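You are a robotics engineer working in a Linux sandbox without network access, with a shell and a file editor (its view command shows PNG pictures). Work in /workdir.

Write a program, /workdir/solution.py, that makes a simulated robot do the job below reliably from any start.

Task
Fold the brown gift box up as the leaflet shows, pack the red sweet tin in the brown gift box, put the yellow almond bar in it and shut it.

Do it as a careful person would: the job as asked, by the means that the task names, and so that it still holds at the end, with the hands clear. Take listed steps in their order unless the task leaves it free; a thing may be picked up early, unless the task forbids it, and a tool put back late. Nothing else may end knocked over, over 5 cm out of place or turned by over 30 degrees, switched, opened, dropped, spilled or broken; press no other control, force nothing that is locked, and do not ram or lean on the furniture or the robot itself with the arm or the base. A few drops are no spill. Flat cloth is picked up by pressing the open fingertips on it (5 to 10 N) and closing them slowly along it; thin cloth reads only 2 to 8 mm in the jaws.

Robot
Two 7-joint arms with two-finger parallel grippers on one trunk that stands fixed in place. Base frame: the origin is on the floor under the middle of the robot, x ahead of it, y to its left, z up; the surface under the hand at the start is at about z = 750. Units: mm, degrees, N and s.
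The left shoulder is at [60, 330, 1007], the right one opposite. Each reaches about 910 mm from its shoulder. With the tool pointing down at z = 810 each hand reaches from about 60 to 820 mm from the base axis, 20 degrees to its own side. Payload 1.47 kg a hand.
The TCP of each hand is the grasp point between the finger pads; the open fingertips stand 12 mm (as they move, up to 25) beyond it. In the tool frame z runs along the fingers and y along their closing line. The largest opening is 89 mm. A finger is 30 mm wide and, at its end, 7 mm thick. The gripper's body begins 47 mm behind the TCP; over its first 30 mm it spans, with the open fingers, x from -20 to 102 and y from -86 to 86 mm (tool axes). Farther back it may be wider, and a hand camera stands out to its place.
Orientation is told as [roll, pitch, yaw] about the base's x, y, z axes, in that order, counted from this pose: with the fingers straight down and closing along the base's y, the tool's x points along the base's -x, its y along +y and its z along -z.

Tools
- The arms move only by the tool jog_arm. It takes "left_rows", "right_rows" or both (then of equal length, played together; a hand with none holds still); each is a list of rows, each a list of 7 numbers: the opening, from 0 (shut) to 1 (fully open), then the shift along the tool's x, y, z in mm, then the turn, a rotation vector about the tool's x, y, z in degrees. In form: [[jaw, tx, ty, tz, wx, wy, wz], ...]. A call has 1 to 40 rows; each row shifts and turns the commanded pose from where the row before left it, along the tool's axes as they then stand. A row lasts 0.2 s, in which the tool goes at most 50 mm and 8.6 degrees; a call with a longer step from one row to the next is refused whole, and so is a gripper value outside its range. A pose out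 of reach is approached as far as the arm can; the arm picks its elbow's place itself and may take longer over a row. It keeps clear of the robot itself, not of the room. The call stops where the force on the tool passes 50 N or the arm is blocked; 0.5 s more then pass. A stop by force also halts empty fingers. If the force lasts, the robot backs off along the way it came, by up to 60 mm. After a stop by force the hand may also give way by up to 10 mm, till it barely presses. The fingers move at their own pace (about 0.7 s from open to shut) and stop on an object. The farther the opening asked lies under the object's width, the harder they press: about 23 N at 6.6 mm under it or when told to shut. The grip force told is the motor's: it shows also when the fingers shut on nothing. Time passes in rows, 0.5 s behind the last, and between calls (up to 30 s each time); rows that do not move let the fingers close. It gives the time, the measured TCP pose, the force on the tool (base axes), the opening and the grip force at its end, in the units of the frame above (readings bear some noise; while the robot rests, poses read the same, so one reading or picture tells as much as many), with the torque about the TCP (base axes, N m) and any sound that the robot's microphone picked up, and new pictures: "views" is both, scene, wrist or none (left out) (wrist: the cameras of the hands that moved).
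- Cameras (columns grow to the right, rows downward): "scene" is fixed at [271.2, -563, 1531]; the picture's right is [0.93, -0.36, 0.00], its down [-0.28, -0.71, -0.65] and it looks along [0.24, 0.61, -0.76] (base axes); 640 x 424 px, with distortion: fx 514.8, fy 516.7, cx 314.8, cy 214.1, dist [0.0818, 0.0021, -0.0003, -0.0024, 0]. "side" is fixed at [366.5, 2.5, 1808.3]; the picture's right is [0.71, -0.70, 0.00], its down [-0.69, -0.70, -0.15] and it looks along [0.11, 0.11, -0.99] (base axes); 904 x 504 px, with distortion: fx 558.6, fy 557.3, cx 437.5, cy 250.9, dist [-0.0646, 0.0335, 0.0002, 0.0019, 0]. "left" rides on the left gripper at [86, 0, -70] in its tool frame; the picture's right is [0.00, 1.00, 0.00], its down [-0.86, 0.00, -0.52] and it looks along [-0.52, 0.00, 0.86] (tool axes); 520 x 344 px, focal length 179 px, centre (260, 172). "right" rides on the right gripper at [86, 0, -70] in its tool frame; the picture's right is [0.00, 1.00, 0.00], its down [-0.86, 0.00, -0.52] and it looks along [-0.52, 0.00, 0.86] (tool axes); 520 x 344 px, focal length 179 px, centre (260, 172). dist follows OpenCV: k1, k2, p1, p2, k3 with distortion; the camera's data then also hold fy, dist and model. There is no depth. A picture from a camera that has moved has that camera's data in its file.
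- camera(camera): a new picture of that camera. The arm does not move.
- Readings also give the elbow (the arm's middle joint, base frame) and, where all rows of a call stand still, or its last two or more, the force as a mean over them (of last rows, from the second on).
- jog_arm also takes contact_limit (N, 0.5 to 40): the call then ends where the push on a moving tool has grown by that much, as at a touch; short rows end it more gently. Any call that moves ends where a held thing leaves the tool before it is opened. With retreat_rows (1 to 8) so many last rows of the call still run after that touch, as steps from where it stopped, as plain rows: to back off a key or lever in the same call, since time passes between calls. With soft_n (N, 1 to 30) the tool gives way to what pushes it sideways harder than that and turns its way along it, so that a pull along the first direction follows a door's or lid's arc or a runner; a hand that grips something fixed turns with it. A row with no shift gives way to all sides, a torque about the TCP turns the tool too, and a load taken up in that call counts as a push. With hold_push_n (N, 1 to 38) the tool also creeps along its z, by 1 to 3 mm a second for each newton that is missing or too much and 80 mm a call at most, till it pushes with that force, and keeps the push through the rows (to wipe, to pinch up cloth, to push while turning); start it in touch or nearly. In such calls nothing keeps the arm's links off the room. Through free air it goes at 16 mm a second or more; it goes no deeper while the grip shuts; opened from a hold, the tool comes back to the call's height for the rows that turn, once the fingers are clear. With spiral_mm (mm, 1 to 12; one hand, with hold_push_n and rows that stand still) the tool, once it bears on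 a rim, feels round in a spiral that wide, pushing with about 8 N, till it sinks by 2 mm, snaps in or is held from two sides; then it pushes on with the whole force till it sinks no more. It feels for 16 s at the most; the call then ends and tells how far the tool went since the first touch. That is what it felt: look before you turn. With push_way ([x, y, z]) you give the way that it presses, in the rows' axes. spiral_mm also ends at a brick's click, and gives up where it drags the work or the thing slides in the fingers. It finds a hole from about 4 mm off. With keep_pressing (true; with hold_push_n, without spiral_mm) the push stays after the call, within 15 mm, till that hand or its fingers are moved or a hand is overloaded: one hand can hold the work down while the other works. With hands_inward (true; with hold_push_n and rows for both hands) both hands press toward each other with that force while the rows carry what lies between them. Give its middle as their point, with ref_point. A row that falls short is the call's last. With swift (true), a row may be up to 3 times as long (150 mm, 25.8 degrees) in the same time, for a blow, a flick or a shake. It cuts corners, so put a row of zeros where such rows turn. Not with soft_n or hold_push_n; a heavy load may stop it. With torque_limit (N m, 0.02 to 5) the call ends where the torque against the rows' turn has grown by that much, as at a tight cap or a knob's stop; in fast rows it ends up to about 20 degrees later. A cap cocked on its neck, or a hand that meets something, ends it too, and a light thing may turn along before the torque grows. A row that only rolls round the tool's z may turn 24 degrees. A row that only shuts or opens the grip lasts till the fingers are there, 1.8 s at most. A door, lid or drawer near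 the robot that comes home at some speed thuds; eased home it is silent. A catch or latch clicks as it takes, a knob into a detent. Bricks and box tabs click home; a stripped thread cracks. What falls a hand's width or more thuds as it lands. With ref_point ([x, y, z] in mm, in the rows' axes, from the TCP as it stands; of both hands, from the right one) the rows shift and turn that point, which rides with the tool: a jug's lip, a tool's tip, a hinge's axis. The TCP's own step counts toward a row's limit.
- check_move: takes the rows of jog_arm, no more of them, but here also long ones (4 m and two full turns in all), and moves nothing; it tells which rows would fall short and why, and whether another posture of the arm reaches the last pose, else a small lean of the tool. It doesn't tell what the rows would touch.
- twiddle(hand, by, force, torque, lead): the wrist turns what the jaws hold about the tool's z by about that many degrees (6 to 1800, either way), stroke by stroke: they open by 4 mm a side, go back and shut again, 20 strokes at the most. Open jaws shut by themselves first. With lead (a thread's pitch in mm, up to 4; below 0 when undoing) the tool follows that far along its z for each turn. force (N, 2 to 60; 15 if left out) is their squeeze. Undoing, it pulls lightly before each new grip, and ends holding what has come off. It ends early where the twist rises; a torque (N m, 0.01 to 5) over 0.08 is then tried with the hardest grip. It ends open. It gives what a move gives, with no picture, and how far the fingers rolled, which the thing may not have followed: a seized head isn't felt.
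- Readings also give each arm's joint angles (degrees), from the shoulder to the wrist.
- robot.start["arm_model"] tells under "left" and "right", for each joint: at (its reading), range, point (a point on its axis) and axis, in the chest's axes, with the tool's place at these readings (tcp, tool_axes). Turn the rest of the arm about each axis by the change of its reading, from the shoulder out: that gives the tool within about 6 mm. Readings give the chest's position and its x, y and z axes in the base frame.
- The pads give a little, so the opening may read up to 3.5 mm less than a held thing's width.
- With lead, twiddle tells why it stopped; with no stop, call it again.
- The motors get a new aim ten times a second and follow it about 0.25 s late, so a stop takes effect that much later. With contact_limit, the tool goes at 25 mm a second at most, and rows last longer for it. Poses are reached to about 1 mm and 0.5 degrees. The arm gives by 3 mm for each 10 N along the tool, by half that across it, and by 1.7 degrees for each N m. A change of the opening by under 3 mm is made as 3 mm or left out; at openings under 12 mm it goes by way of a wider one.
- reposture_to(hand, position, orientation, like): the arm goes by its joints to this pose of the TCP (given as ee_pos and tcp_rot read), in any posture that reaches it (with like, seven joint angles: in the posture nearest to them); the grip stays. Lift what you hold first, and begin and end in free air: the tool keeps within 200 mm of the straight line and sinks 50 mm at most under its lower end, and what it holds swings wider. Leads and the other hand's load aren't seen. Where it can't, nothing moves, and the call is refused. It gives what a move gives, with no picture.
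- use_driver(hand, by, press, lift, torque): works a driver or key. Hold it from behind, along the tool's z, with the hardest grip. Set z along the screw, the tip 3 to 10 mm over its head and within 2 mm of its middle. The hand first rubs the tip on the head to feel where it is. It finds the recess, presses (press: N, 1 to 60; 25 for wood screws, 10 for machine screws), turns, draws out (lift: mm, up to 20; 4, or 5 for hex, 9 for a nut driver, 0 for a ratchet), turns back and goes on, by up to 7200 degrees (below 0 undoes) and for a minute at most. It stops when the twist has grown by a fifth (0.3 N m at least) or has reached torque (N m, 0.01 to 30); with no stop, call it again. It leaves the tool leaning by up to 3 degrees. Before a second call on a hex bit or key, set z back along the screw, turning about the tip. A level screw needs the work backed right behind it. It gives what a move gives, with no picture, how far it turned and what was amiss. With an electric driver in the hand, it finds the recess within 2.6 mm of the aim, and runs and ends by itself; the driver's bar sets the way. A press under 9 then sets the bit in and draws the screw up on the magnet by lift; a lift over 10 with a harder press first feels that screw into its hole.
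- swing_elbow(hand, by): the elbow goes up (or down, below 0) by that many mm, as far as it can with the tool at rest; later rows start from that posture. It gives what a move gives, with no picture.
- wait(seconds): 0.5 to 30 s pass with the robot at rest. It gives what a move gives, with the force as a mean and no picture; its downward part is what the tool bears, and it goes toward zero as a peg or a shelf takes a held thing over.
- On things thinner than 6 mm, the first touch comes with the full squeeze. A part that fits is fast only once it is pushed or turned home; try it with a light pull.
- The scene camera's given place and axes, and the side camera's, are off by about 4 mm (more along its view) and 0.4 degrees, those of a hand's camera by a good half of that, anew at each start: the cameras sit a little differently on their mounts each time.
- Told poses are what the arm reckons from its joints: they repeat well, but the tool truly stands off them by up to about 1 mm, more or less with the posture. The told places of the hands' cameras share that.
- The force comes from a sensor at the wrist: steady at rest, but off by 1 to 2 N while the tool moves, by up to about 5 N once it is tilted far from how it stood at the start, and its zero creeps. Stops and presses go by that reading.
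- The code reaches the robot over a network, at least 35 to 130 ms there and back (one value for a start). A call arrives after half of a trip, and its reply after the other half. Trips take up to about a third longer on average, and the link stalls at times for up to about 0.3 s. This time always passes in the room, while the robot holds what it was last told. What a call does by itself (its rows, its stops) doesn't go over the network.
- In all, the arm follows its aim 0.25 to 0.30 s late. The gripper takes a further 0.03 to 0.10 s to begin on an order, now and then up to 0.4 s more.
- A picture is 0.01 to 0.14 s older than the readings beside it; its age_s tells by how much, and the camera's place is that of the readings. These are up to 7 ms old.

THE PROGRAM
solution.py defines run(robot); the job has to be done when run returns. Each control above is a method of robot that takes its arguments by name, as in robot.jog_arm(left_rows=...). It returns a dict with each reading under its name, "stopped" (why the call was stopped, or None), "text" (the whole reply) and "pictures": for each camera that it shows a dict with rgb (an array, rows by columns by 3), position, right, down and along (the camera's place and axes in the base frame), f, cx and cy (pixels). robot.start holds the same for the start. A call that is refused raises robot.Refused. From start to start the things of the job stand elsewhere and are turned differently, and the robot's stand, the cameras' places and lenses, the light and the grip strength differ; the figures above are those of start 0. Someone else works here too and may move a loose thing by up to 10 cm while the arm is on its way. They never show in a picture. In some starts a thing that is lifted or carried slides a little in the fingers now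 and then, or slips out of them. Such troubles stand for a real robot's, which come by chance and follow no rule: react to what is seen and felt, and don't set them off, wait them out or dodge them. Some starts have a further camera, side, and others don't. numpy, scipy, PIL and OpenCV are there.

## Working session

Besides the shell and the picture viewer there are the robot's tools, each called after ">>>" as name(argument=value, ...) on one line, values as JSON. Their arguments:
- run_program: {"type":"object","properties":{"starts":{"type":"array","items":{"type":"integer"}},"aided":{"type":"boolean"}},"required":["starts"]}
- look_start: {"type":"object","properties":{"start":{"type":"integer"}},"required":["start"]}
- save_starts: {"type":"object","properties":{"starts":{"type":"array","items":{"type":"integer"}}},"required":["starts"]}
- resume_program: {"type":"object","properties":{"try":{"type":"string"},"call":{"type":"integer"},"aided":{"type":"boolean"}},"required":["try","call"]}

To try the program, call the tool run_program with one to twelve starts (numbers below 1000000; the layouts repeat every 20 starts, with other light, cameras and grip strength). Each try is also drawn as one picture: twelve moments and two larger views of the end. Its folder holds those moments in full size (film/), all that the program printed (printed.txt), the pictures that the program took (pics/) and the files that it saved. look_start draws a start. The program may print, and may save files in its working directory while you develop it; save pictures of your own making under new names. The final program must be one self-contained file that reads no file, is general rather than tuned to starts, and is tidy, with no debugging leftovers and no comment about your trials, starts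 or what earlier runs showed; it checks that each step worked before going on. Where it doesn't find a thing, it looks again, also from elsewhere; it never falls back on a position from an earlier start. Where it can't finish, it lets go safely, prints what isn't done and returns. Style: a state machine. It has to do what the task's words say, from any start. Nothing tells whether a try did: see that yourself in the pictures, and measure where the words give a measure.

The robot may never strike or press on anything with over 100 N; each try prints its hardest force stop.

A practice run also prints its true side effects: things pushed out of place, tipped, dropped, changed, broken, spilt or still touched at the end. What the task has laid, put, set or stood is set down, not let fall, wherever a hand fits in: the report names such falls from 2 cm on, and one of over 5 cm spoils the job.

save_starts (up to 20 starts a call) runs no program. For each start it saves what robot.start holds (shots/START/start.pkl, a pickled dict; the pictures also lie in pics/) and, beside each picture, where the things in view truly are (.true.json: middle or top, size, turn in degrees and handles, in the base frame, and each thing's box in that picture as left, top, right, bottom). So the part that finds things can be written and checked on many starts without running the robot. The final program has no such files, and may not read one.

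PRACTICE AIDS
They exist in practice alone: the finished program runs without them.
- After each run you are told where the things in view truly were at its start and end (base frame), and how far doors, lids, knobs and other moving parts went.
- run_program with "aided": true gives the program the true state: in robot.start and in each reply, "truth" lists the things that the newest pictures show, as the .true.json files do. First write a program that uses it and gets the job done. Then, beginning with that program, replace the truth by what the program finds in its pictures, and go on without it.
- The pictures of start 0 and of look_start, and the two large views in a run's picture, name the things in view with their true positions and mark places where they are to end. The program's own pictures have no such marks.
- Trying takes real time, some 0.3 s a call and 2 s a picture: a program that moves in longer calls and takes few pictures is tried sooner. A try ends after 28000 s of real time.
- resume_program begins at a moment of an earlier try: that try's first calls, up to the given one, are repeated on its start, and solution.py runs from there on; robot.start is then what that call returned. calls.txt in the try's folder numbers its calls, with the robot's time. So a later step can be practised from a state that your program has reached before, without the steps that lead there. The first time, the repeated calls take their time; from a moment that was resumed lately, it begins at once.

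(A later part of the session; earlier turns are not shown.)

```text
truly, at the end (base frame, mm): brown gift box middle [331.0, 156.0, 751.0], turned -85.0 degrees; red sweet tin middle [268.0, 359.0, 860.0], turned -164.0 degrees; brown gift box inside top [335.0, 157.0, 753.0], turned -85.0 degrees; yellow almond bar middle [493.0, -209.0, 759.0], turned -91.0 degrees; brown gift box left wall top middle [318.0, 295.0, 803.0], turned to 39.1 degrees (shut 90.0, open 0.0); brown gift box left inner wall middle [321.0, 268.0, 820.0], turned to 63.9 degrees (shut 90.0, open 0.0); brown gift box left outer wall middle [320.0, 275.0, 776.0], turned to 49.4 degrees (shut 90.0, open 0.0); brown gift box left front ear middle [287.0, 249.0, 782.0], turned to 86.8 degrees (shut 90.0, open 0.0); brown gift box left lid wing middle [380.0, 272.0, 878.0], turned to 10.2 degrees (shut 90.0, open 0.0); brown gift box left back ear middle [357.0, 256.0, 782.0], turned to 86.6 degrees (shut 90.0, open 0.0); brown gift box right lid wing middle [400.0, 52.0, 878.0], turned to 10.9 degrees (shut 90.0, open 0.0); brown gift box front wall middle [267.0, 150.0, 783.0], turned to 89.8 degrees (shut 90.0, open 0.0); brown gift box tuck flap middle [368.0, 160.0, 952.0], turned to 61.7 degrees (shut 90.0, open 0.0); brown gift box lid middle [394.0, 162.0, 877.0], turned to 1.5 degrees (shut 90.0, open 0.0); brown gift box right wall top middle [340.0, 62.0, 815.0], turned to 86.7 degrees (shut 90.0, open 0.0); brown gift box back wall middle [395.0, 162.0, 783.0], turned to 89.5 degrees (shut 90.0, open 0.0)
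truly, parts that move: brown gift box left front ear turns from 90 (shut) to 0 (open) degrees: -0 at the start, -25.9 to 166.3 on the way, 86.8 at the end; brown gift box left outer wall turns from 90 (shut) to 0 (open) degrees: 0 at the start, 0 to 90.4 on the way, 49.4 at the end; brown gift box left wall top turns from 90 (shut) to 0 (open) degrees: 0 at the start, -0.3 to 69.6 on the way, 39.1 at the end; brown gift box left inner wall turns from 90 (shut) to 0 (open) degrees: 0 at the start, 0 to 113.7 on the way, 63.9 at the end; brown gift box front wall turns from 90 (shut) to 0 (open) degrees: 0 at the start, 0 to 146.2 on the way, 89.8 at the end; brown gift box right front ear turns from 90 (shut) to 0 (open) degrees: -0 at the start, -25.9 to 166 on the way, 89.6 at the end; brown gift box left back ear turns from 90 (shut) to 0 (open) degrees: 0 at the start, -77.8 to 154.7 on the way, 86.6 at the end; brown gift box right inner wall turns from 90 (shut) to 0 (open) degrees: 0 at the start, 0 to 110.9 on the way, 92.6 at the end

start 6: the program ran to its end; ended at 104 s after 82 calls; force stops 0; side effects: none; picture: runs/036_start6/film.png
truly, at the start (base frame, mm): brown gift box middle [464.0, 4.0, 751.0], turned -81.0 degrees; red sweet tin middle [501.0, 302.0, 760.0], turned -87.0 degrees; brown gift box inside top [468.0, 4.0, 753.0], turned -81.0 degrees; yellow almond bar middle [509.0, -314.0, 759.0], turned -100.0 degrees; brown gift box left inner wall middle [432.0, 200.0, 751.0], turned to 0.0 degrees (shut 90.0, open 0.0); brown gift box left wall top middle [438.0, 166.0, 751.0], turned to 0.0 degrees (shut 90.0, open 0.0); brown gift box right front ear middle [391.0, -134.0, 751.0], turned to -0.0 degrees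 (shut 90.0, open 0.0); brown gift box left outer wall middle [443.0, 132.0, 751.0], turned to 0.0 degrees (shut 90.0, open 0.0); brown gift box left front ear middle [351.0, 110.0, 751.0], turned to -0.0 degrees (shut 90.0, open 0.0); brown gift box left back ear middle [537.0, 141.0, 751.0], turned to 0.0 degrees (shut 90.0, open 0.0); brown gift box right outer wall middle [485.0, -125.0, 751.0], turned to 0.0 degrees (shut 90.0, open 0.0); brown gift box right wall top middle [490.0, -159.0, 751.0], turned to 0.0 degrees (shut 90.0, open 0.0); brown gift box right inner wall middle [496.0, -193.0, 751.0], turned to 0.0 degrees (shut 90.0, open 0.0); brown gift box front wall middle [370.0, -12.0, 751.0], turned to 0.0 degrees (shut 90.0, open 0.0); brown gift box left lid wing middle [635.0, 143.0, 751.0], turned to 0.0 degrees (shut 90.0, open 0.0); brown gift box back wall middle [558.0, 19.0, 751.0], turned to -0.0 degrees (shut 90.0, open 0.0)
truly, at the end (base frame, mm): brown gift box middle [392.0, 8.0, 751.0], turned -88.0 degrees; red sweet tin middle [501.0, 302.0, 760.0], turned -87.0 degrees; brown gift box inside top [396.0, 9.0, 753.0], turned -88.0 degrees; yellow almond bar middle [509.0, -314.0, 759.0], turned -100.0 degrees; brown gift box right inner wall middle [398.0, -191.0, 752.0], turned to -0.0 degrees (shut 90.0, open 0.0); brown gift box left inner wall middle [385.0, 207.0, 752.0], turned to 0.3 degrees (shut 90.0, open 0.0); brown gift box right lid wing middle [473.0, -99.0, 878.0], turned to 10.0 degrees (shut 90.0, open 0.0); brown gift box left lid wing middle [469.0, 122.0, 877.0], turned to 0.1 degrees (shut 90.0, open 0.0); brown gift box right wall top middle [397.0, -156.0, 752.0], turned to 0.0 degrees (shut 90.0, open 0.0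); brown gift box left wall top middle [386.0, 173.0, 752.0], turned to -0.3 degrees (shut 90.0, open 0.0); brown gift box left front ear middle [314.0, 129.0, 780.0], turned to -4.5 degrees (shut 90.0, open 0.0); brown gift box right front ear middle [352.0, -90.0, 788.0], turned to 86.5 degrees (shut 90.0, open 0.0); brown gift box right outer wall middle [396.0, -122.0, 752.0], turned to 0.0 degrees (shut 90.0, open 0.0); brown gift box left outer wall middle [387.0, 138.0, 752.0], turned to 0.2 degrees (shut 90.0, open 0.0); brown gift box right back ear middle [435.0, -88.0, 785.0], turned to 84.8 degrees (shut 90.0, open 0.0); brown gift box left back ear middle [473.0, 129.0, 779.0], turned to -38.4 degrees (shut 90.0, open 0.0)
truly, parts that move: brown gift box left inner wall turns from 90 (shut) to 0 (open) degrees: 0 at the start, 0 to 0.3 on the way, 0.3 at the end; brown gift box left wall top turns from 90 (shut) to 0 (open) degrees: 0 at the start, -0.3 to 0 on the way, -0.3 at the end; brown gift box right front ear turns from 90 (shut) to 0 (open) degrees: -0 at the start, -17.8 to 166.8 on the way, 86.5 at the end; brown gift box left outer wall turns from 90 (shut) to 0 (open) degrees: 0 at the start, 0 to 0.8 on the way, 0.2 at the end; brown gift box left front ear turns from 90 (shut) to 0 (open) degrees: -0 at the start, -17.8 to -0 on the way, -4.5 at the end; brown gift box left back ear turns from 90 (shut) to 0 (open) degrees: 0 at the start, -78.5 to 0.1 on the way, -38.4 at the end; brown gift box right outer wall turns from 90 (shut) to 0 (open) degrees: 0 at the start, 0 to 0.2 on the way, 0 at the end; brown gift box right wall top turns from 90 (shut) to 0 (open) degrees: 0 at the start, 0 to 0 on the way, 0 at the end

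start 7: the program ran to its end; ended at 336 s after 233 calls; force stops 1, the hardest at 57 N; side effects: gift box lid is still touched; gift box flap is still touched; gift box left dust is still touched; picture: runs/036_start7/film.png
truly, at the start (base frame, mm): brown gift box middle [520.0, -35.0, 751.0], turned -89.0 degrees; red sweet tin middle [553.0, 251.0, 760.0], turned -95.0 degrees; brown gift box inside top [524.0, -35.0, 753.0], turned -89.0 degrees; yellow almond bar middle [556.0, -364.0, 759.0], turned -81.0 degrees; brown gift box right inner wall middle [524.0, -234.0, 751.0], turned to 0.0 degrees (shut 90.0, open 0.0); brown gift box right front ear middle [428.0, -160.0, 751.0], turned to -0.0 degrees (shut 90.0, open 0.0); brown gift box right wall top middle [523.0, -200.0, 751.0], turned to 0.0 degrees (shut 90.0, open 0.0); brown gift box left front ear middle [424.0, 87.0, 751.0], turned to -0.0 degrees (shut 90.0, open 0.0); brown gift box left inner wall middle [517.0, 164.0, 751.0], turned to 0.0 degrees (shut 90.0, open 0.0); brown gift box left wall top middle [517.0, 130.0, 751.0], turned to 0.0 degrees (shut 90.0, open 0.0); brown gift box right outer wall middle [522.0, -165.0, 751.0], turned to 0.0 degrees (shut 90.0, open 0.0); brown gift box left outer wall middle [518.0, 95.0, 751.0], turned to 0.0 degrees (shut 90.0, open 0.0); brown gift box right back ear middle [617.0, -157.0, 751.0], turned to 0.0 degrees (shut 90.0, open 0.0); brown gift box left back ear middle [612.0, 91.0, 751.0], turned to 0.0 degrees (shut 90.0, open 0.0); brown gift box front wall middle [425.0, -36.0, 751.0], turned to 0.0 degrees (shut 90.0, open 0.0); brown gift box back wall middle [616.0, -33.0, 751.0], turned to -0.0 degrees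 (shut 90.0, open 0.0)
truly, at the end (base frame, mm): brown gift box middle [402.0, -91.0, 751.0], turned -80.0 degrees; red sweet tin middle [410.0, -69.0, 763.0], turned -172.0 degrees; brown gift box inside top [406.0, -91.0, 753.0], turned -80.0 degrees; yellow almond bar middle [404.0, -126.0, 762.0], turned 10.0 degrees; brown gift box lid middle [439.0, -85.0, 872.0], turned to 22.2 degrees (shut 90.0, open 0.0); brown gift box tuck flap middle [409.0, -90.0, 902.0], turned to 142.9 degrees (shut 90.0, open 0.0); brown gift box left wall top middle [381.0, 25.0, 812.0], turned to 79.7 degrees (shut 90.0, open 0.0); brown gift box left inner wall middle [387.0, -9.0, 814.0], turned to 31.9 degrees (shut 90.0, open 0.0); brown gift box left lid wing middle [402.0, 0.0, 864.0], turned to 81.5 degrees (shut 90.0, open 0.0); brown gift box left outer wall middle [382.0, 17.0, 781.0], turned to 68.7 degrees (shut 90.0, open 0.0); brown gift box left front ear middle [350.0, -4.0, 782.0], turned to 88.3 degrees (shut 90.0, open 0.0); brown gift box left back ear middle [419.0, 9.0, 781.0], turned to 88.8 degrees (shut 90.0, open 0.0); brown gift box back wall middle [465.0, -80.0, 783.0], turned to 91.2 degrees (shut 90.0, open 0.0); brown gift box right lid wing middle [459.0, -193.0, 873.0], turned to 0.4 degrees (shut 90.0, open 0.0); brown gift box right wall top middle [420.0, -185.0, 814.0], turned to 90.6 degrees (shut 90.0, open 0.0); brown gift box front wall middle [339.0, -103.0, 783.0], turned to 90.1 degrees (shut 90.0, open 0.0)
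truly, parts that move: brown gift box right inner wall turns from 90 (shut) to 0 (open) degrees: 0 at the start, 0 to 109.8 on the way, 88.7 at the end; brown gift box right front ear turns from 90 (shut) to 0 (open) degrees: -0 at the start, -18.5 to 164.1 on the way, 89.6 at the end; brown gift box right wall top turns from 90 (shut) to 0 (open) degrees: 0 at the start, -0.3 to 97.9 on the way, 90.6 at the end; brown gift box left front ear turns from 90 (shut) to 0 (open) degrees: -0 at the start, -18.5 to 167.2 on the way, 88.3 at the end; brown gift box left inner wall turns from 90 (shut) to 0 (open) degrees: 0 at the start, 0 to 31.9 on the way, 31.9 at the end; brown gift box left wall top turns from 90 (shut) to 0 (open) degrees: 0 at the start, -0.1 to 99.6 on the way, 79.7 at the end; brown gift box right outer wall turns from 90 (shut) to 0 (open) degrees: 0 at the start, 0 to 90.4 on the way, 89.6 at the end; brown gift box left outer wall turns from 90 (shut) to 0 (open) degrees: 0 at the start, 0 to 90.4 on the way, 68.7 at the end

start 8: the program ran to its end; ended at 295 s after 235 calls; force stops 0; side effects: none; picture: runs/036_start8/film.png
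truly, at the start (base frame, mm): brown gift box middle [567.0, 109.0, 751.0], turned -93.0 degrees; red sweet tin middle [599.0, 398.0, 760.0], turned -89.0 degrees; brown gift box inside top [571.0, 109.0, 753.0], turned -93.0 degrees; yellow almond bar middle [596.0, -207.0, 759.0], turned -94.0 degrees; brown gift box right wall top middle [558.0, -56.0, 751.0], turned to 0.0 degrees (shut 90.0, open 0.0); brown gift box right inner wall middle [556.0, -90.0, 751.0], turned to 0.0 degrees (shut 90.0, open 0.0); brown gift box right front ear middle [466.0, -9.0, 751.0], turned to -0.0 degrees (shut 90.0, open 0.0); brown gift box right outer wall middle [560.0, -21.0, 751.0], turned to 0.0 degrees (shut 90.0, open 0.0); brown gift box left front ear middle [480.0, 237.0, 751.0], turned to -0.0 degrees (shut 90.0, open 0.0); brown gift box right back ear middle [654.0, -20.0, 751.0], turned to 0.0 degrees (shut 90.0, open 0.0); brown gift box front wall middle [472.0, 114.0, 751.0], turned to 0.0 degrees (shut 90.0, open 0.0); brown gift box left outer wall middle [574.0, 239.0, 751.0], turned to 0.0 degrees (shut 90.0, open 0.0); brown gift box left wall top middle [576.0, 273.0, 751.0], turned to 0.0 degrees (shut 90.0, open 0.0); brown gift box left inner wall middle [578.0, 308.0, 751.0], turned to 0.0 degrees (shut 90.0, open 0.0); brown gift box back wall middle [663.0, 104.0, 751.0], turned to -0.0 degrees (shut 90.0, open 0.0); brown gift box right lid wing middle [751.0, -12.0, 751.0], turned to 0.0 degrees (shut 90.0, open 0.0)
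truly, at the end (base frame, mm): brown gift box middle [498.0, 122.0, 751.0], turned -90.0 degrees; red sweet tin middle [508.0, 166.0, 763.0], turned 176.0 degrees; brown gift box inside top [502.0, 122.0, 753.0], turned -90.0 degrees; yellow almond bar middle [500.0, 99.0, 762.0], turned 0.0 degrees; brown gift box right wall top middle [497.0, 27.0, 814.0], turned to 90.6 degrees (shut 90.0, open 0.0); brown gift box left wall top middle [499.0, 217.0, 815.0], turned to 83.7 degrees (shut 90.0, open 0.0); brown gift box right outer wall middle [497.0, 23.0, 783.0], turned to 89.6 degrees (shut 90.0, open 0.0); brown gift box left outer wall middle [499.0, 220.0, 783.0], turned to 89.6 degrees (shut 90.0, open 0.0); brown gift box left front ear middle [463.0, 217.0, 782.0], turned to 89.6 degrees (shut 90.0, open 0.0); brown gift box right front ear middle [461.0, 27.0, 782.0], turned to 89.6 degrees (shut 90.0, open 0.0); brown gift box left inner wall middle [499.0, 213.0, 784.0], turned to 95.6 degrees (shut 90.0, open 0.0); brown gift box right inner wall middle [497.0, 30.0, 783.0], turned to 88.8 degrees (shut 90.0, open 0.0); brown gift box right lid wing middle [497.0, 39.0, 789.0], turned to 99.8 degrees (shut 90.0, open 0.0); brown gift box left lid wing middle [498.0, 204.0, 789.0], turned to 101.5 degrees (shut 90.0, open 0.0); brown gift box right back ear middle [532.0, 26.0, 781.0], turned to 89.6 degrees (shut 90.0, open 0.0); brown gift box left back ear middle [533.0, 217.0, 781.0], turned to 89.6 degrees (shut 90.0, open 0.0)
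truly, parts that move: brown gift box right wall top turns from 90 (shut) to 0 (open) degrees: 0 at the start, -0.1 to 99.1 on the way, 90.6 at the end; brown gift box right inner wall turns from 90 (shut) to 0 (open) degrees: 0 at the start, 0 to 109.7 on the way, 88.8 at the end; brown gift box right front ear turns from 90 (shut) to 0 (open) degrees: -0 at the start, -15.1 to 164.9 on the way, 89.6 at the end; brown gift box right outer wall turns from 90 (shut) to 0 (open) degrees: 0 at the start, -0.1 to 90.4 on the way, 89.6 at the end; brown gift box left front ear turns from 90 (shut) to 0 (open) degrees: -0 at the start, -15.1 to 168 on the way, 89.6 at the end; brown gift box right back ear turns from 90 (shut) to 0 (open) degrees: 0 at the start, -78.2 to 156.9 on the way, 89.6 at the end; brown gift box front wall turns from 90 (shut) to 0 (open) degrees: 0 at the start, 0 to 142.4 on the way, 89.2 at the end; brown gift box left outer wall turns from 90 (shut) to 0 (open) degrees: 0 at the start, 0 to 90.4 on the way, 89.6 at the end

start 15: the program ran to its end; ended at 297 s after 233 calls; force stops 0; side effects: none; picture: runs/036_start15/film.png
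truly, at the start (base frame, mm): brown gift box middle [563.0, -23.0, 751.0], turned -60.0 degrees; red sweet tin middle [607.0, 266.0, 760.0], turned -86.0 degrees; brown gift box inside top [567.0, -21.0, 753.0], turned -60.0 degrees; yellow almond bar middle [600.0, -362.0, 759.0], turned -86.0 degrees; brown gift box front wall middle [481.0, -70.0, 751.0], turned to 0.0 degrees (shut 90.0, open 0.0); brown gift box right front ear middle [543.0, -177.0, 751.0], turned to -0.0 degrees (shut 90.0, open 0.0); brown gift box left inner wall middle [464.0, 150.0, 751.0], turned to 0.0 degrees (shut 90.0, open 0.0); brown gift box left wall top middle [481.0, 120.0, 751.0], turned to 0.0 degrees (shut 90.0, open 0.0); brown gift box right outer wall middle [628.0, -135.0, 751.0], turned to 0.0 degrees (shut 90.0, open 0.0); brown gift box left outer wall middle [498.0, 90.0, 751.0], turned to 0.0 degrees (shut 90.0, open 0.0); brown gift box left front ear middle [420.0, 37.0, 751.0], turned to -0.0 degrees (shut 90.0, open 0.0); brown gift box right wall top middle [646.0, -166.0, 751.0], turned to 0.0 degrees (shut 90.0, open 0.0); brown gift box left back ear middle [583.0, 131.0, 751.0], turned to 0.0 degrees (shut 90.0, open 0.0); brown gift box right inner wall middle [663.0, -195.0, 751.0], turned to 0.0 degrees (shut 90.0, open 0.0); brown gift box back wall middle [646.0, 25.0, 751.0], turned to -0.0 degrees (shut 90.0, open 0.0); brown gift box right back ear middle [707.0, -83.0, 751.0], turned to 0.0 degrees (shut 90.0, open 0.0)
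truly, at the end (base frame, mm): brown gift box middle [494.0, -3.0, 751.0], turned -91.0 degrees; red sweet tin middle [506.0, 36.0, 763.0], turned 175.0 degrees; brown gift box inside top [498.0, -3.0, 753.0], turned -91.0 degrees; yellow almond bar middle [494.0, -28.0, 762.0], turned -1.0 degrees; brown gift box left wall top middle [496.0, 92.0, 814.0], turned to 90.7 degrees (shut 90.0, open 0.0); brown gift box right wall top middle [492.0, -99.0, 814.0], turned to 90.8 degrees (shut 90.0, open 0.0); brown gift box left outer wall middle [496.0, 95.0, 783.0], turned to 89.6 degrees (shut 90.0, open 0.0); brown gift box left front ear middle [460.0, 92.0, 782.0], turned to 89.6 degrees (shut 90.0, open 0.0); brown gift box left inner wall middle [496.0, 88.0, 783.0], turned to 88.6 degrees (shut 90.0, open 0.0); brown gift box left lid wing middle [496.0, 80.0, 789.0], turned to 99.7 degrees (shut 90.0, open 0.0); brown gift box right outer wall middle [492.0, -102.0, 783.0], turned to 89.6 degrees (shut 90.0, open 0.0); brown gift box left back ear middle [531.0, 91.0, 781.0], turned to 89.6 degrees (shut 90.0, open 0.0); brown gift box right front ear middle [456.0, -98.0, 782.0], turned to 89.6 degrees (shut 90.0, open 0.0); brown gift box right inner wall middle [492.0, -95.0, 783.0], turned to 88.6 degrees (shut 90.0, open 0.0); brown gift box right lid wing middle [492.0, -85.0, 789.0], turned to 103.0 degrees (shut 90.0, open 0.0); brown gift box right back ear middle [527.0, -99.0, 781.0], turned to 89.6 degrees (shut 90.0, open 0.0)
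truly, parts that move: brown gift box front wall turns from 90 (shut) to 0 (open) degrees: 0 at the start, 0 to 144.6 on the way, 89.2 at the end; brown gift box right front ear turns from 90 (shut) to 0 (open) degrees: -0 at the start, -21.6 to 165.9 on the way, 89.6 at the end; brown gift box left inner wall turns from 90 (shut) to 0 (open) degrees: 0 at the start, 0 to 109.1 on the way, 88.6 at the end; brown gift box left wall top turns from 90 (shut) to 0 (open) degrees: 0 at the start, 0 to 99.2 on the way, 90.7 at the end; brown gift box right outer wall turns from 90 (shut) to 0 (open) degrees: 0 at the start, -0.1 to 90.4 on the way, 89.6 at the end; brown gift box left outer wall turns from 90 (shut) to 0 (open) degrees: 0 at the start, 0 to 90.4 on the way, 89.6 at the end; brown gift box left front ear turns from 90 (shut) to 0 (open) degrees: -0 at the start, -21.6 to 166.4 on the way, 89.6 at the end; brown gift box right wall top turns from 90 (shut) to 0 (open) degrees: 0 at the start, -0.3 to 98.6 on the way, 90.8 at the end
```

```bash
cd /workdir; for n in 0 3 4 5 7; do echo == $n; sed -n '/-- 9 change/,/-- 12/p' runs/036_start$n/log.txt | sed -e 's/ Rbear=90//; s/ Rfear=90//; s/ Router=90//' | cut -c1-200; done; echo == 6; tail -8 runs/036_start6/log.txt | cut -c1-250; tail -4 runs/036_start6/joints.txt
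```

```text
== 0
-- 9 change_hands
  ANG changed n=130 t=168.3 back=84 front=76 Lbear=84 Lfear=87 Linner=66 Louter=52 Ltop=39 Rbear=84 Rfear=86 Rwing=18 [391, 55, 751] 2.0 0
-- 10 roll_side(True)
  [132] grip l err=[ 1.6  0.5 -0.5] F=[-1.9  1.4  1.4] w=2.7
  ANG flap down n=139 t=180.8 back=84 front=90 Lbear=84 Lfear=87 Linner=66 Louter=51 Ltop=39 Rbear=84 Rfear=86 Rinner=6 Rwing=18? Router=19 Rtop=7 [392, 55, 752] 2.0 0
  ANG raised n=141 t=185.9 back=84 front=89 Lbear=84 Lfear=87 Linner=66 Louter=51 Ltop=39 Rinner=6 Rwing=18 Rtop=6 [390, 59, 753] 2.0 1
  ANG dip n=146 t=190.8 back=86 front=89 Lbear=84? Lfear=87 Linner=66 Louter=51 Ltop=39 Rinner=62 Rwing=18 Router=89 Rtop=98 [389, 57, 753] 2.0 1
-- 11 seat_side
  [147] squeeze r err=[1.7 0.1 0. ] F=[2.6 2.1 1. ] w=18.9
  ANG  n=147 t=192.7 back=86 front=90 Lbear=84? Lfear=87 Linner=66 Louter=51 Ltop=39 Rinner=90 Rwing=18 Router=89 Rtop=79 [388, 59, 753] 2.0 1
  [148] squeeze r err=[ 1.1 -0.1 -0.5] F=[ 2.4  1.5 -0.9] w=9.6
  ANG  n=148 t=194.2 back=86 front=90 Lbear=84? Lfear=87 Linner=66 Louter=51 Ltop=39 Rinner=109 Rwing=18 Rtop=71 [389, 58, 753] 2.0 0
  [150] t=197.6  ['heard: click, click']
  [153] seat r err=[-2.7 -2.7 11. ] F=[-6.3  5.7 24.4] w=13.5
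  ANG  n=153 t=202.8 back=88 front=90 Lbear=84? Lfear=87 Linner=66 Louter=50 Ltop=39 Rinner=88 Rwing=18 Rtop=92 [390, 59, 752] 2.0 1
  ANG seated n=157 t=204.1 back=88? front=90 Lbear=85 Lfear=87 Linner=66 Louter=50 Ltop=39 Rinner=88 Rwing=18 Rtop=92 [389, 58, 753] 2.0 1
-- 12 fold_lid_flaps
== 3
-- 9 change_hands
  ANG changed n=123 t=164.6 back=88 front=88 Lbear=83? Lfear=86 Lwing=22 Rinner=92 Rtop=88 [484, -102, 751] -2.0 0
-- 10 roll_side(True)
  [125] grip r err=[0.1 0.3 0.7] F=[ 0.6 -0.2  0.2] w=2.9
  ANG flap down n=132 t=177.7 back=88 front=90 Lbear=83 Lfear=86 Linner=6 Lwing=22? Louter=19 Ltop=7 Rinner=92 Rtop=88 [484, -101, 752] -2.0 0
  ANG raised n=134 t=182.4 back=85 front=90 Lbear=90 Lfear=90 Linner=3 Lwing=94 Louter=90 Ltop=4? Rinner=92 Rtop=88 [485, -106, 752] -3.0 0
  ANG dip n=139 t=187.8 back=87 front=90 Lbear=90 Lfear=90 Linner=8 Lwing=126 Louter=90 Ltop=98 lid=-5?? Rinner=92 Rtop=88 [483, -105, 752] -3.0 0
-- 11 seat_side
  [140] squeeze l err=[2.2 3.4 1.9] F=[-0.9  7.7  5.8] w=37.7
  ANG  n=140 t=189.4 back=87 front=90 Lbear=90 Lfear=90 Linner=7 Lwing=128 Louter=90 Ltop=98 lid=-5?? Rinner=92 Rtop=88 [483, -107, 752] -3.0 0
  [141] squeeze l err=[ 2.2  3.4 -0.1] F=[0.2 6.7 2.7] w=37.7
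  ANG  n=141 t=190.9 back=87 front=90 Lbear=90 Lfear=90 Linner=7 Lwing=128 Louter=90 Ltop=98 lid=-5?? Rinner=92 Rtop=88 [483, -107, 752] -3.0 0
  [142] squeeze l err=[ 1.8  3.7 -1.9] F=[ 0.9  5.7 -0.9] w=37.2
  ANG  n=142 t=192.3 back=87 front=90 Lbear=90 Lfear=90 Linner=7 Lwing=128 Louter=90 Ltop=98 lid=-5?? Rinner=92 Rtop=88 [483, -106, 752] -3.0 0
  [143] squeeze l err=[ 1.8  3.5 -1.8] F=[ 0.9  6.  -1. ] w=37.2
  ANG  n=143 t=193.7 back=87 front=90 Lbear=90 Lfear=90 Linner=7 Lwing=128 Louter=90 Ltop=98 lid=-5?? Rinner=92 Rtop=88 [483, -106, 752] -3.0 0
  [144] squeeze l err=[ 1.8  3.5 -1.8] F=[ 0.8  5.9 -0.9] w=37.2
  ANG  n=144 t=195.2 back=87 front=90 Lbear=90 Lfear=90 Linner=7 Lwing=128 Louter=90 Ltop=98 lid=-5?? Rinner=92 Rtop=88 [483, -106, 752] -3.0 0
  [145] squeeze l err=[ 1.8  3.5 -1.8] F=[ 0.8  6.  -0.9] w=37.2
  ANG  n=145 t=196.6 back=87 front=90 Lbear=90 Lfear=90 Linner=7 Lwing=128 Louter=90 Ltop=98 lid=-5?? Rinner=92 Rtop=88 [483, -106, 752] -3.0 0
  [150] seat l err=[-2.   4.3 10.9] F=[-5.   9.4 24.2] w=31.7
  ANG  n=150 t=214.0 back=87 front=90 Lbear=90 Lfear=90 Linner=6 Lwing=81 Louter=90 Ltop=98 lid=-5?? Rinner=92 Rtop=88 [483, -104, 752] -3.0 0
  [154] seat l err=[-2.6  5.  12.8] F=[-6.4 10.8 28.4] w=31.2
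  ANG  n=154 t=229.2 back=88 front=90 Lbear=90 Lfear=90 Linner=6 Lwing=81 Louter=90 Ltop=99 lid=-5?? Rinner=92 Rtop=88 [483, -104, 752] -3.0 0
  [158] seat l err=[-3.2  5.6 14.7] F=[-7.7 12.1 32.6] w=31.7
  ANG  n=158 t=244.4 back=88 front=90 Lbear=91 Lfear=90 Linner=5 Lwing=81 Louter=90 Ltop=99 lid=-5?? Rinner=92 Rtop=88 [484, -105, 752] -3.0 0
  [159] t=245.8 row 4 (left hand): the held thing left the tool; the comman 
  ANG seated n=163 t=246.7 back=88? front=90 Lbear=89 Lfear=89 Linner=4 Lwing=80 Louter=87 Ltop=80? Rinner=92 Rtop=88 [482, -102, 752] -2.0 0
-- 12 fold_lid_flaps
== 4
-- 9 change_hands
  ANG changed n=123 t=158.7 back=88 front=89 Lbear=84? Lfear=86 Lwing=31 Rinner=89 Rtop=90 [431, -108, 751] -1.0 0
-- 10 roll_side(True)
  [125] grip r err=[ 0.5 -0.6  0.6] F=[-0.8  0.9  3.7] w=2.9
  ANG flap down n=132 t=171.4 back=88 front=90 Lbear=84 Lfear=86 Linner=6 Lwing=31? Louter=19 Ltop=7 Rinner=89 Rtop=90 [432, -109, 752] -1.0 0
  ANG raised n=134 t=176.7 back=88 front=90 Lbear=90 Lfear=90 Linner=3 Lwing=94 Louter=90 Ltop=4 Rinner=89 Rtop=90 [432, -115, 752] -2.0 0
  ANG dip n=139 t=181.2 back=87 front=90 Lbear=90 Lfear=90 Linner=7 Lwing=124 Louter=90 Ltop=99? Rinner=89 Rtop=90 [431, -115, 752] -2.0 0
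-- 11 seat_side
  [140] squeeze l err=[2.1 3.3 2.7] F=[-0.3 11.9 10. ] w=34.5
  ANG  n=140 t=182.8 back=87 front=90 Lbear=90 Lfear=90 Linner=7 Lwing=126 Louter=90 Ltop=99? Rinner=89 Rtop=90 [431, -117, 752] -2.0 0
  [141] squeeze l err=[2.2 3.2 0.8] F=[-0.5  8.9  4.6] w=34.5
  ANG  n=141 t=184.3 back=87 front=90 Lbear=90 Lfear=90 Linner=7 Lwing=126 Louter=90 Ltop=99? Rinner=89 Rtop=90 [431, -117, 752] -2.0 0
  [142] squeeze l err=[ 2.2  3.4 -1.2] F=[0.9 7.4 0.4] w=34.5
  ANG  n=142 t=185.7 back=87 front=90 Lbear=90 Lfear=90 Linner=7 Lwing=126 Louter=90 Ltop=99? Rinner=89 Rtop=90 [431, -117, 752] -2.0 0
  [143] squeeze l err=[ 2.2  3.4 -1.2] F=[0.9 7.5 0.5] w=34.5
  ANG  n=143 t=187.1 back=87 front=90 Lbear=90 Lfear=90 Linner=7 Lwing=126 Louter=90 Ltop=99? Rinner=89 Rtop=90 [431, -117, 752] -2.0 0
  [144] squeeze l err=[ 2.2  3.4 -1.2] F=[1.  7.8 0.5] w=34.5
  ANG  n=144 t=188.5 back=87 front=90 Lbear=90 Lfear=90 Linner=7 Lwing=126 Louter=90 Ltop=99? Rinner=89 Rtop=90 [431, -117, 752] -2.0 0
  [145] squeeze l err=[ 2.2  3.5 -1.2] F=[0.9 7.6 0.6] w=34.5
  ANG  n=145 t=189.9 back=87 front=90 Lbear=90 Lfear=90 Linner=7 Lwing=126 Louter=90 Ltop=99? Rinner=89 Rtop=90 [431, -116, 752] -2.0 0
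  [150] seat l err=[-2.   4.8 11.2] F=[-4.8 10.4 24.9] w=31.6
  ANG  n=150 t=208.1 back=87 front=90 Lbear=90 Lfear=90 Linner=6 Lwing=81 Louter=90 Ltop=99? Rinner=89 Rtop=90 [431, -114, 752] -2.0 0
  [154] seat l err=[-2.2  4.5 13. ] F=[-5.2  9.8 28.9] w=31.6
  ANG  n=154 t=223.6 back=88 front=90 Lbear=90 Lfear=90 Linner=5 Lwing=81 Louter=90 Ltop=99? Rinner=89 Rtop=90 [431, -114, 752] -2.0 0
  [158] seat l err=[-2.8  5.1 13.8] F=[-6.7 11.1 30.7] w=31.3
  ANG  n=158 t=238.7 back=88 front=90 Lbear=90 Lfear=90 Linner=5 Lwing=81 Louter=90 Ltop=99? Rinner=89 Rtop=90 [431, -114, 752] -2.0 0
  [159] t=240.1 row 4 (left hand): the held thing left the tool; the comman 
  ANG seated n=163 t=240.9 back=88? front=90 Lbear=90 Lfear=90 Linner=4 Lwing=80 Louter=90 Ltop=75 Rinner=89 Rtop=90 [430, -111, 752] -1.0 0
-- 12 fold_lid_flaps
== 5
-- 9 change_hands
  ANG changed n=131 t=158.2 back=84 front=80 Lbear=84 Lfear=86 Linner=65 Louter=52 Ltop=40 Rbear=84 Rfear=86 Rinner=2? Rwing=9 [394, 130, 751] -1.0 0
-- 10 roll_side(True)
  [133] grip l err=[-0.   0.4  0.3] F=[-0.1 -0.   0.2] w=2.6
  ANG flap down n=140 t=170.5 back=83 front=90 Lbear=84 Lfear=87 Linner=65 Louter=51 Ltop=40 Rbear=84 Rfear=86 Rinner=6 Rwing=9? Router=19 Rtop=7 [395, 131, 752] -1.0 0
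  ANG raised n=142 t=175.1 back=83 front=89 Lbear=84 Lfear=86 Linner=65 Louter=50 Ltop=40 Rinner=6 Rwing=9 Rtop=6 [393, 134, 753] -1.0 1
  ANG dip n=147 t=179.2 back=84 front=89 Lbear=84? Lfear=86 Linner=65 Louter=50 Ltop=40 Rinner=84 Rwing=9 Rtop=77 [393, 133, 753] -1.0 1
-- 11 seat_side
  [148] squeeze r err=[ 2.  -4.  -1.9] F=[1.3 4.2 0.2] w=9.2
  ANG  n=148 t=180.7 back=84 front=89 Lbear=84? Lfear=86 Linner=65 Louter=50 Ltop=40 Rinner=111 Rwing=9 Rtop=69 [392, 135, 754] -1.0 1
  [153] seat r err=[-1.9 -3.5 11. ] F=[-4.2  7.9 24.4] w=14.5
  ANG  n=153 t=188.0 back=84 front=90 Lbear=84? Lfear=87 Linner=65 Louter=50 Ltop=40 Rbear=91 Rinner=107 Rwing=9 Rtop=69 [393, 135, 753] -1.0 1
  [157] seat r err=[-1.7 -3.9 12.5] F=[-3.6  8.7 27.7] w=14.5
  ANG  n=157 t=193.7 back=84 front=90 Lbear=84? Lfear=87 Linner=65 Louter=50 Ltop=40 Rbear=91 Rfear=92 Rinner=107 Rwing=9 Rtop=69 [393, 135, 753] -1.0 1
  [161] t=198.9  ['heard: click, click']
  [161] seat r err=[-1.8 -4.6 13.9] F=[-3.7 10.3 30.8] w=14.5
  ANG  n=161 t=198.9 back=84 front=90 Lbear=84? Lfear=87 Linner=65 Louter=50 Ltop=40 Rinner=93 Rwing=9 Rtop=87 [393, 135, 753] -1.0 1
  ANG seated n=165 t=200.1 back=84? front=90 Lbear=85 Lfear=87 Linner=65 Louter=50 Ltop=40 Rinner=93 Rwing=9 Rtop=87 [393, 134, 754] -1.0 1
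-- 12 fold_lid_flaps
== 7
-- 9 change_hands
  ANG changed n=122 t=154.8 back=88 front=88 Lbear=83? Lfear=87 Lwing=22 Rinner=89 Rtop=91 [439, -37, 751] -2.0 0
-- 10 roll_side(True)
  [124] grip r err=[ 0.7 -0.1  0.3] F=[-0.2  0.   0.7] w=3.0
  ANG flap down n=131 t=167.9 back=88 front=90 Lbear=83 Lfear=87 Linner=6 Lwing=22? Louter=19 Ltop=7 Rinner=89 Rtop=91 [440, -37, 752] -2.0 0
  ANG raised n=133 t=173.0 back=88 front=90 Lbear=90 Lfear=90 Linner=4 Lwing=95 Louter=90 Ltop=5 Rinner=89 Rtop=91 [439, -43, 752] -3.0 0
  ANG dip n=138 t=177.9 back=87 front=90 Lbear=90 Lfear=90 Linner=7 Lwing=129 Louter=90 Ltop=99? Rinner=89 Rtop=91 [438, -42, 752] -3.0 1
-- 11 seat_side
  [139] squeeze l err=[2.6 3.3 1.3] F=[0.7 9.8 5.6] w=39.2
  ANG  n=139 t=179.7 back=87 front=90 Lbear=90 Lfear=90 Linner=7 Lwing=130 Louter=90 Ltop=99? Rinner=89 Rtop=91 [438, -44, 752] -3.0 0
  [140] squeeze l err=[ 2.5  3.3 -0.6] F=[2.5 8.  0.6] w=39.2
  ANG  n=140 t=181.2 back=87 front=90 Lbear=90 Lfear=90 Linner=7 Lwing=130 Louter=90 Ltop=99? Rinner=89 Rtop=91 [437, -44, 752] -3.0 0
  [141] squeeze l err=[ 2.1  3.8 -1.9] F=[ 2.4  8.  -2.5] w=39.2
  ANG  n=141 t=182.6 back=87 front=90 Lbear=90 Lfear=90 Linner=7 Lwing=130 Louter=90 Ltop=99? Rinner=89 Rtop=91 [437, -43, 753] -3.0 0
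  [142] squeeze l err=[ 2.1  3.8 -1.9] F=[ 2.1  7.8 -2.3] w=39.2
  ANG  n=142 t=184.1 back=87 front=90 Lbear=90 Lfear=90 Linner=7 Lwing=130 Louter=90 Ltop=99? Rinner=89 Rtop=91 [437, -43, 753] -3.0 0
  [143] squeeze l err=[ 2.1  3.8 -1.9] F=[ 2.3  8.  -2.1] w=39.2
  ANG  n=143 t=185.5 back=87 front=90 Lbear=90 Lfear=90 Linner=7 Lwing=130 Louter=90 Ltop=99? Rinner=89 Rtop=91 [437, -43, 753] -3.0 0
  [144] squeeze l err=[ 2.1  3.8 -1.9] F=[ 2.2  7.7 -2.3] w=39.2
  ANG  n=144 t=186.9 back=87 front=90 Lbear=90 Lfear=90 Linner=7 Lwing=130 Louter=90 Ltop=99? Rinner=89 Rtop=91 [437, -43, 753] -3.0 0
  [149] seat l err=[-2.3  3.6 10.3] F=[-5.5  7.7 22.9] w=33.7
  ANG  n=149 t=204.4 back=88 front=90 Lbear=90 Lfear=90 Linner=6 Lwing=81 Louter=90 Ltop=99? Rinner=89 Rtop=91 [439, -41, 753] -3.0 1
  [153] seat l err=[-2.5  3.7 12.6] F=[-6.  8. 28.] w=33.7
  ANG  n=153 t=220.1 back=88 front=90 Lbear=90 Lfear=90 Linner=7 Lwing=81 Louter=90 Ltop=99? Rinner=89 Rtop=91 [439, -41, 752] -3.0 1
  [157] seat l err=[-2.8  4.2 14.1] F=[-6.8  9.1 31.4] w=33.7
  ANG  n=157 t=235.3 back=88 front=90 Lbear=90 Lfear=90 Linner=8 Lwing=81 Louter=90 Ltop=100? Rinner=89 Rtop=91 [439, -41, 752] -3.0 1
  [158] t=236.6 row 4 (left hand): the held thing left the tool; the comman 
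  ANG seated n=162 t=237.4 back=88? front=90 Lbear=90 Lfear=90 Linner=3 Lwing=80 Louter=89 Ltop=78 Rinner=89 Rtop=91 [437, -38, 753] -2.0 1
-- 12 fold_lid_flaps
== 6
  ANG  n=69 t=93.2 back=82 front=90 Lbear=-40? Lfear=-4 Rbear=155 Rfear=86 Rwing=10 [392, 9, 752] 2.0 0
  ANG ears n=73 t=95.9 back=82 front=90 Lbear=-40? Lfear=-4 Rbear=85 Rfear=86 Rwing=10 [392, 8, 752] 2.0 0
-- 5 change_hands
  ANG changed n=78 t=98.6 back=82? front=76 Lbear=-40? Lfear=-4 Rbear=85 Rfear=86 Rwing=10 [392, 8, 751] 2.0 0
-- 6 fold_ears
  [79] t=103.2  ['right hand out of reach, approached as far as the arm can: row 14 (row 14: joint 3, 7 at its end (1 is at the shoulder); short by 2.0 mm and 11.0 degrees)']
TROUBLE a pose was out of reach
  ANG end n=82 t=103.2 back=82? front=76? Lbear=-38 Lfear=-4 Rbear=85 Rfear=86 Rwing=10 [392, 8, 751] 2.0 0
70 jog_arm t=95.9 L [ 22  -2  21 154  77  22  65] [326.  47. 807.] R [ 145  -43 -152  112 -142  -48  -44] [ 448. -201.  811.]
74 jog_arm t=97.1 L [ 23  -3  22 155  78  22  64] [322.  48. 806.] R [ 145  -43 -152  112 -142  -48  -44] [ 448. -201.  810.]
75 jog_arm t=98.6 L [ 13 -34  14 160  48  48  85] [320. 114. 919.] R [ 145  -43 -152  112 -142  -48  -44] [ 447. -201.  810.]
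79 jog_arm t=103.2 L [ 36 -42 -34 152 -13  63 -91] [352. 302. 943.] R [ 172   -2 -174  122 -167  -58  175] [ 372. -288.  936.]
```

```bash
cd /workdir; for n in 0 5 1 8; do echo == $n; sed -n '/-- 7 roll/,/-- 9/p' runs/036_start$n/log.txt | sed -e 's/ [LR]bear=90//; s/ [LR]fear=90//; s/ [LR]outer=90//' | grep -v "^--" | cut -c1-150 | head -22; done; for n in 0 1 2 3 4 5 6 7 8 15; do echo -n "$n: "; grep -E "ANG (half back|back done)" runs/036_start$n/log.txt | sed 's/.*t=[0-9.]* //' | tr '\n' '|' | cut -c1-260; echo; done
```

```text
== 0
  ANG flap down n=100 t=131.4 back=83 front=80 Lbear=84 Lfear=86 Linner=6 Louter=19 Ltop=7 Rbear=84 Rfear=86 Rwing=18? [392, 58, 752] 2.0 0
  ANG raised n=102 t=137.0 back=83 front=88 Linner=6 Ltop=6 Rbear=84 Rfear=86 Rwing=18? [390, 55, 752] 2.0 0
  ANG dip n=107 t=142.1 back=84 front=88 Lbear=89 Linner=90 Louter=89 Ltop=71 Rbear=84 Rfear=86 Rwing=18? [391, 56, 752] 2.0 0
  [108] squeeze l err=[ 2.2  2.9 -1.9] F=[2.  3.9 0.1] w=9.3
  ANG  n=108 t=144.1 back=84 front=88 Linner=111 Ltop=69 Rbear=84 Rfear=86 Rwing=18? [390, 53, 753] 2.0 0
  [113] seat l err=[-2.2  1.3 10.4] F=[-4.7  3.2 23.1] w=14.4
  ANG  n=113 t=152.6 back=84 front=88 Lbear=91 Linner=107 Ltop=69 Rbear=84 Rfear=86 Rwing=18? [390, 55, 751] 2.0 0
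  [117] seat l err=[-3.1  3.4 13.1] F=[-6.7  7.8 29.2] w=14.4
  ANG  n=117 t=158.4 back=84 front=88 Linner=107 Ltop=69 Rbear=84 Rfear=86 Rwing=18? [390, 55, 752] 2.0 0
  [121] seat l err=[-3.2  4.  15. ] F=[-6.8  9.  33.4] w=14.4
  ANG  n=121 t=164.2 back=84 front=88 Lbear=91 Lfear=91 Linner=107 Ltop=70 Rbear=84 Rfear=86 Rwing=18? [390, 55, 752] 2.0 0
  ANG seated n=125 t=165.4 back=84 front=88 Lbear=84 Lfear=87 Linner=66 Louter=52 Ltop=39 Rbear=84 Rfear=86 Rwing=18? [391, 55, 752] 2.0 0
== 5
  ANG flap down n=101 t=125.0 back=83 front=80 Lbear=84 Lfear=86 Linner=6 Louter=19 Ltop=7 Rbear=84 Rfear=86 Rinner=2? Rwing=9? [396, 132, 752] -1.0 0
  ANG raised n=103 t=130.6 back=83 front=88 Linner=5 Ltop=6 Rbear=84 Rfear=86 Rinner=2? Rwing=9? [394, 129, 752] -1.0 0
  ANG dip n=108 t=134.7 back=84 front=88 Lbear=89 Linner=91 Louter=89 Ltop=70 Rbear=84 Rfear=86 Rinner=2? Rwing=9? [394, 131, 752] -1.0 0
  [109] squeeze l err=[ 1.3  2.8 -1.2] F=[ 2.2  4.9 -2.5] w=9.2
  ANG  n=109 t=136.2 back=84 front=90 Linner=111 Ltop=69 Rbear=84 Rfear=86 Rinner=2? Rwing=9? [394, 128, 754] -1.0 1
  [114] seat l err=[-2.   1.4 11.2] F=[-4.5  3.  24.9] w=14.5
  ANG  n=114 t=143.5 back=84 front=88 Linner=107 Ltop=69 Rbear=84 Rfear=86 Rinner=2? Rwing=9? [395, 130, 752] -1.0 0
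  [118] seat l err=[-2.3  2.4 12.3] F=[-5.3  5.3 27.3] w=14.5
  ANG  n=118 t=148.7 back=84 front=88 Linner=107 Ltop=69 Rbear=84 Rfear=86 Rinner=2? Rwing=9? [395, 130, 752] -1.0 0
  [122] seat l err=[-2.3  2.5 14.1] F=[-5.2  5.4 31.4] w=14.5
  ANG  n=122 t=154.0 back=84 front=88 Linner=107 Ltop=70 Rbear=84 Rfear=86 Rinner=2? Rwing=9? [395, 130, 752] -1.0 0
  ANG seated n=126 t=155.2 back=84 front=88 Lbear=84 Lfear=86 Linner=65 Louter=52 Ltop=40 Rbear=84 Rfear=86 Rinner=2? Rwing=9? [394, 130, 752] -1.0 0
== 1
  ANG flap down n=100 t=123.6 back=82 front=80 Lbear=84 Lfear=86 Linner=6 Louter=19 Ltop=7 Rbear=86 Rfear=84 Rinner=2? Rwing=8? [449, 23, 752] 1.0 0
  ANG raised n=102 t=128.3 back=82 front=88 Linner=6 Ltop=6 Rbear=86 Rfear=84 Rinner=2? Rwing=8? [447, 20, 752] 1.0 0
  ANG dip n=107 t=133.0 back=84 front=87 Lbear=89 Lfear=89 Linner=92 Louter=89 Ltop=69 Rbear=86 Rfear=84 Rinner=2? Rwing=8? [447, 21, 752] 1.0 1
  [108] squeeze l err=[ 1.3  2.9 -2. ] F=[ 2.   3.1 -2.7] w=9.1
  ANG  n=108 t=134.5 back=84 front=88 Linner=111 Ltop=69 Rbear=86 Rfear=84 Rinner=2? Rwing=8? [447, 19, 754] 1.0 0
  [113] seat l err=[-3.   2.4 10.3] F=[-6.5  5.5 22.8] w=14.4
  ANG  n=113 t=141.8 back=84 front=88 Linner=107 Ltop=69 Rbear=86 Rfear=84 Rinner=2? Rwing=8? [448, 19, 752] 1.0 0
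  [117] seat l err=[-3.6  3.2 12.6] F=[-7.9  7.1 28. ] w=14.4
  ANG  n=117 t=147.1 back=84 front=88 Linner=107 Ltop=70 Rbear=86 Rfear=84 Rinner=2? Rwing=8? [448, 20, 752] 1.0 0
  [121] t=152.7  ['heard: click, click']
  [121] seat l err=[-3.9  3.5 14.2] F=[-8.5  7.8 31.6] w=14.4
  ANG  n=121 t=152.7 back=84 front=88 Linner=95 Ltop=84 Rbear=86 Rfear=84 Rinner=2? Rwing=8? [448, 19, 752] 1.0 0
  ANG seated n=125 t=154.0 back=88 front=88 Linner=94 Ltop=86 Rbear=86 Rfear=84 Rinner=2? Rwing=8? [447, 20, 752] 1.0 0
== 8
  ANG flap down n=100 t=128.6 back=83 front=80 Lbear=83 Lfear=87 Linner=6 Louter=19 Ltop=7 Rbear=86 Rfear=86 Rinner=2? Rwing=11? [492, 113, 752] 1.0 0
  ANG raised n=102 t=134.2 back=83 front=88 Linner=5 Ltop=6 Rbear=86 Rfear=86 Rinner=2? Rwing=11? [491, 110, 752] 1.0 0
  ANG dip n=107 t=138.5 back=84 front=88 Linner=91 Ltop=72 Rbear=86 Rfear=86 Rinner=2? Rwing=11? [491, 111, 752] 1.0 0
  [108] squeeze l err=[ 0.1  3.  -2.3] F=[1.6 2.7 0.2] w=9.3
  ANG  n=108 t=140.1 back=84 front=88 Linner=111 Ltop=69 Rbear=86 Rfear=86 Rinner=2? Rwing=11? [491, 109, 753] 1.0 0
  [113] seat l err=[-2.5  1.3 10.6] F=[-5.4  3.  23.6] w=14.3
  ANG  n=113 t=147.6 back=84 front=88 Linner=107 Ltop=69 Rbear=86 Rfear=86 Rinner=2? Rwing=11? [491, 111, 752] 1.0 0
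  [117] t=153.2  ['heard: click, click']
  [117] seat l err=[-2.9  2.2 12.2] F=[-6.3  4.9 27.2] w=14.3
  ANG  n=117 t=153.2 back=84 front=88 Linner=95 Ltop=84 Rbear=86 Rfear=86 Rinner=2? Rwing=11? [490, 111, 752] 1.0 0
  ANG seated n=121 t=154.5 back=88 front=88 Linner=96 Ltop=84 Rbear=86 Rfear=86 Rinner=2? Rwing=11? [490, 111, 752] 1.0 0
0: back=34 front=75? Lfear=-3 Rfear=-3? Rwing=10 [390, 59, 752] 2.0 0|back=96? front=61? Lbear=-39 Lfear=-3 Rbear=-39 Rfear=-3? Rwing=8 [389, 59, 751] 2.0 0|

1: back=37 front=74? Lfear=-4 Rfear=-4? Rwing=9 [445, 23, 752] 1.0 0|back=95? front=60? Lbear=-38 Lfear=-4 Rbear=-38 Rfear=-4? Rwing=8 [445, 23, 752] 1.0 0|

2: back=36 front=75? Lfear=-5? Lwing=9 Rfear=-4 [442, -26, 752] -2.0 0|back=95? front=62? Lbear=-39 Lfear=-5? Lwing=8 Rbear=-39 Rfear=-4 [441, -25, 752] -2.0 0|

3: back=36 front=74? Lwing=10 [490, -101, 752] -2.0 0|back=96? front=72? Lbear=-39 Lwing=8 Rbear=-39 [488, -101, 752] -2.0 0|

4: back=34 front=78? Lfear=-7? Lwing=12 Rfear=-7 [433, -112, 752] -1.0 0|back=96? front=62? Lbear=-39 Lfear=-7? Lwing=10 Rbear=-39 Rfear=-7 [432, -112, 751] -1.0 0|

5: back=36 front=79? Lfear=-9 Rfear=-9? Rwing=8 [394, 133, 752] 1.0 0|back=95? front=63? Lbear=-38 Lfear=-9 Rbear=-38 Rfear=-9? Rwing=9 [393, 133, 752] 1.0 0|

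6: back=35 front=76? Lfear=-4 Rfear=-4? Rwing=10 [392, 7, 752] 2.0 0|back=96? front=61? Lbear=-40 Lfear=-4 Rbear=-40 Rfear=-4? Rwing=8 [391, 7, 751] 2.0 0|

7: back=36 front=75? Lfear=-5? Lwing=9 Rfear=-5 [443, -38, 752] -2.0 0|back=96? front=62? Lbear=-39 Lfear=-5? Lwing=8 Rbear=-39 Rfear=-5 [442, -38, 752] -2.0 0|

8: back=36 front=74? Lfear=-2 Rfear=-2? Rwing=11 [491, 113, 752] 1.0 0|back=95? front=60? Lbear=-39 Lfear=-2 Rbear=-39 Rfear=-2? Rwing=8 [490, 113, 752] 1.0 0|

15: back=36 front=78? Lfear=-6? Lwing=11 Rfear=-6 [493, -19, 752] 0.0 0|back=95? front=63? Lbear=-38 Lfear=-6? Lwing=9 Rbear=-38 Rfear=-6 [492, -19, 752] 1.0 0|
```

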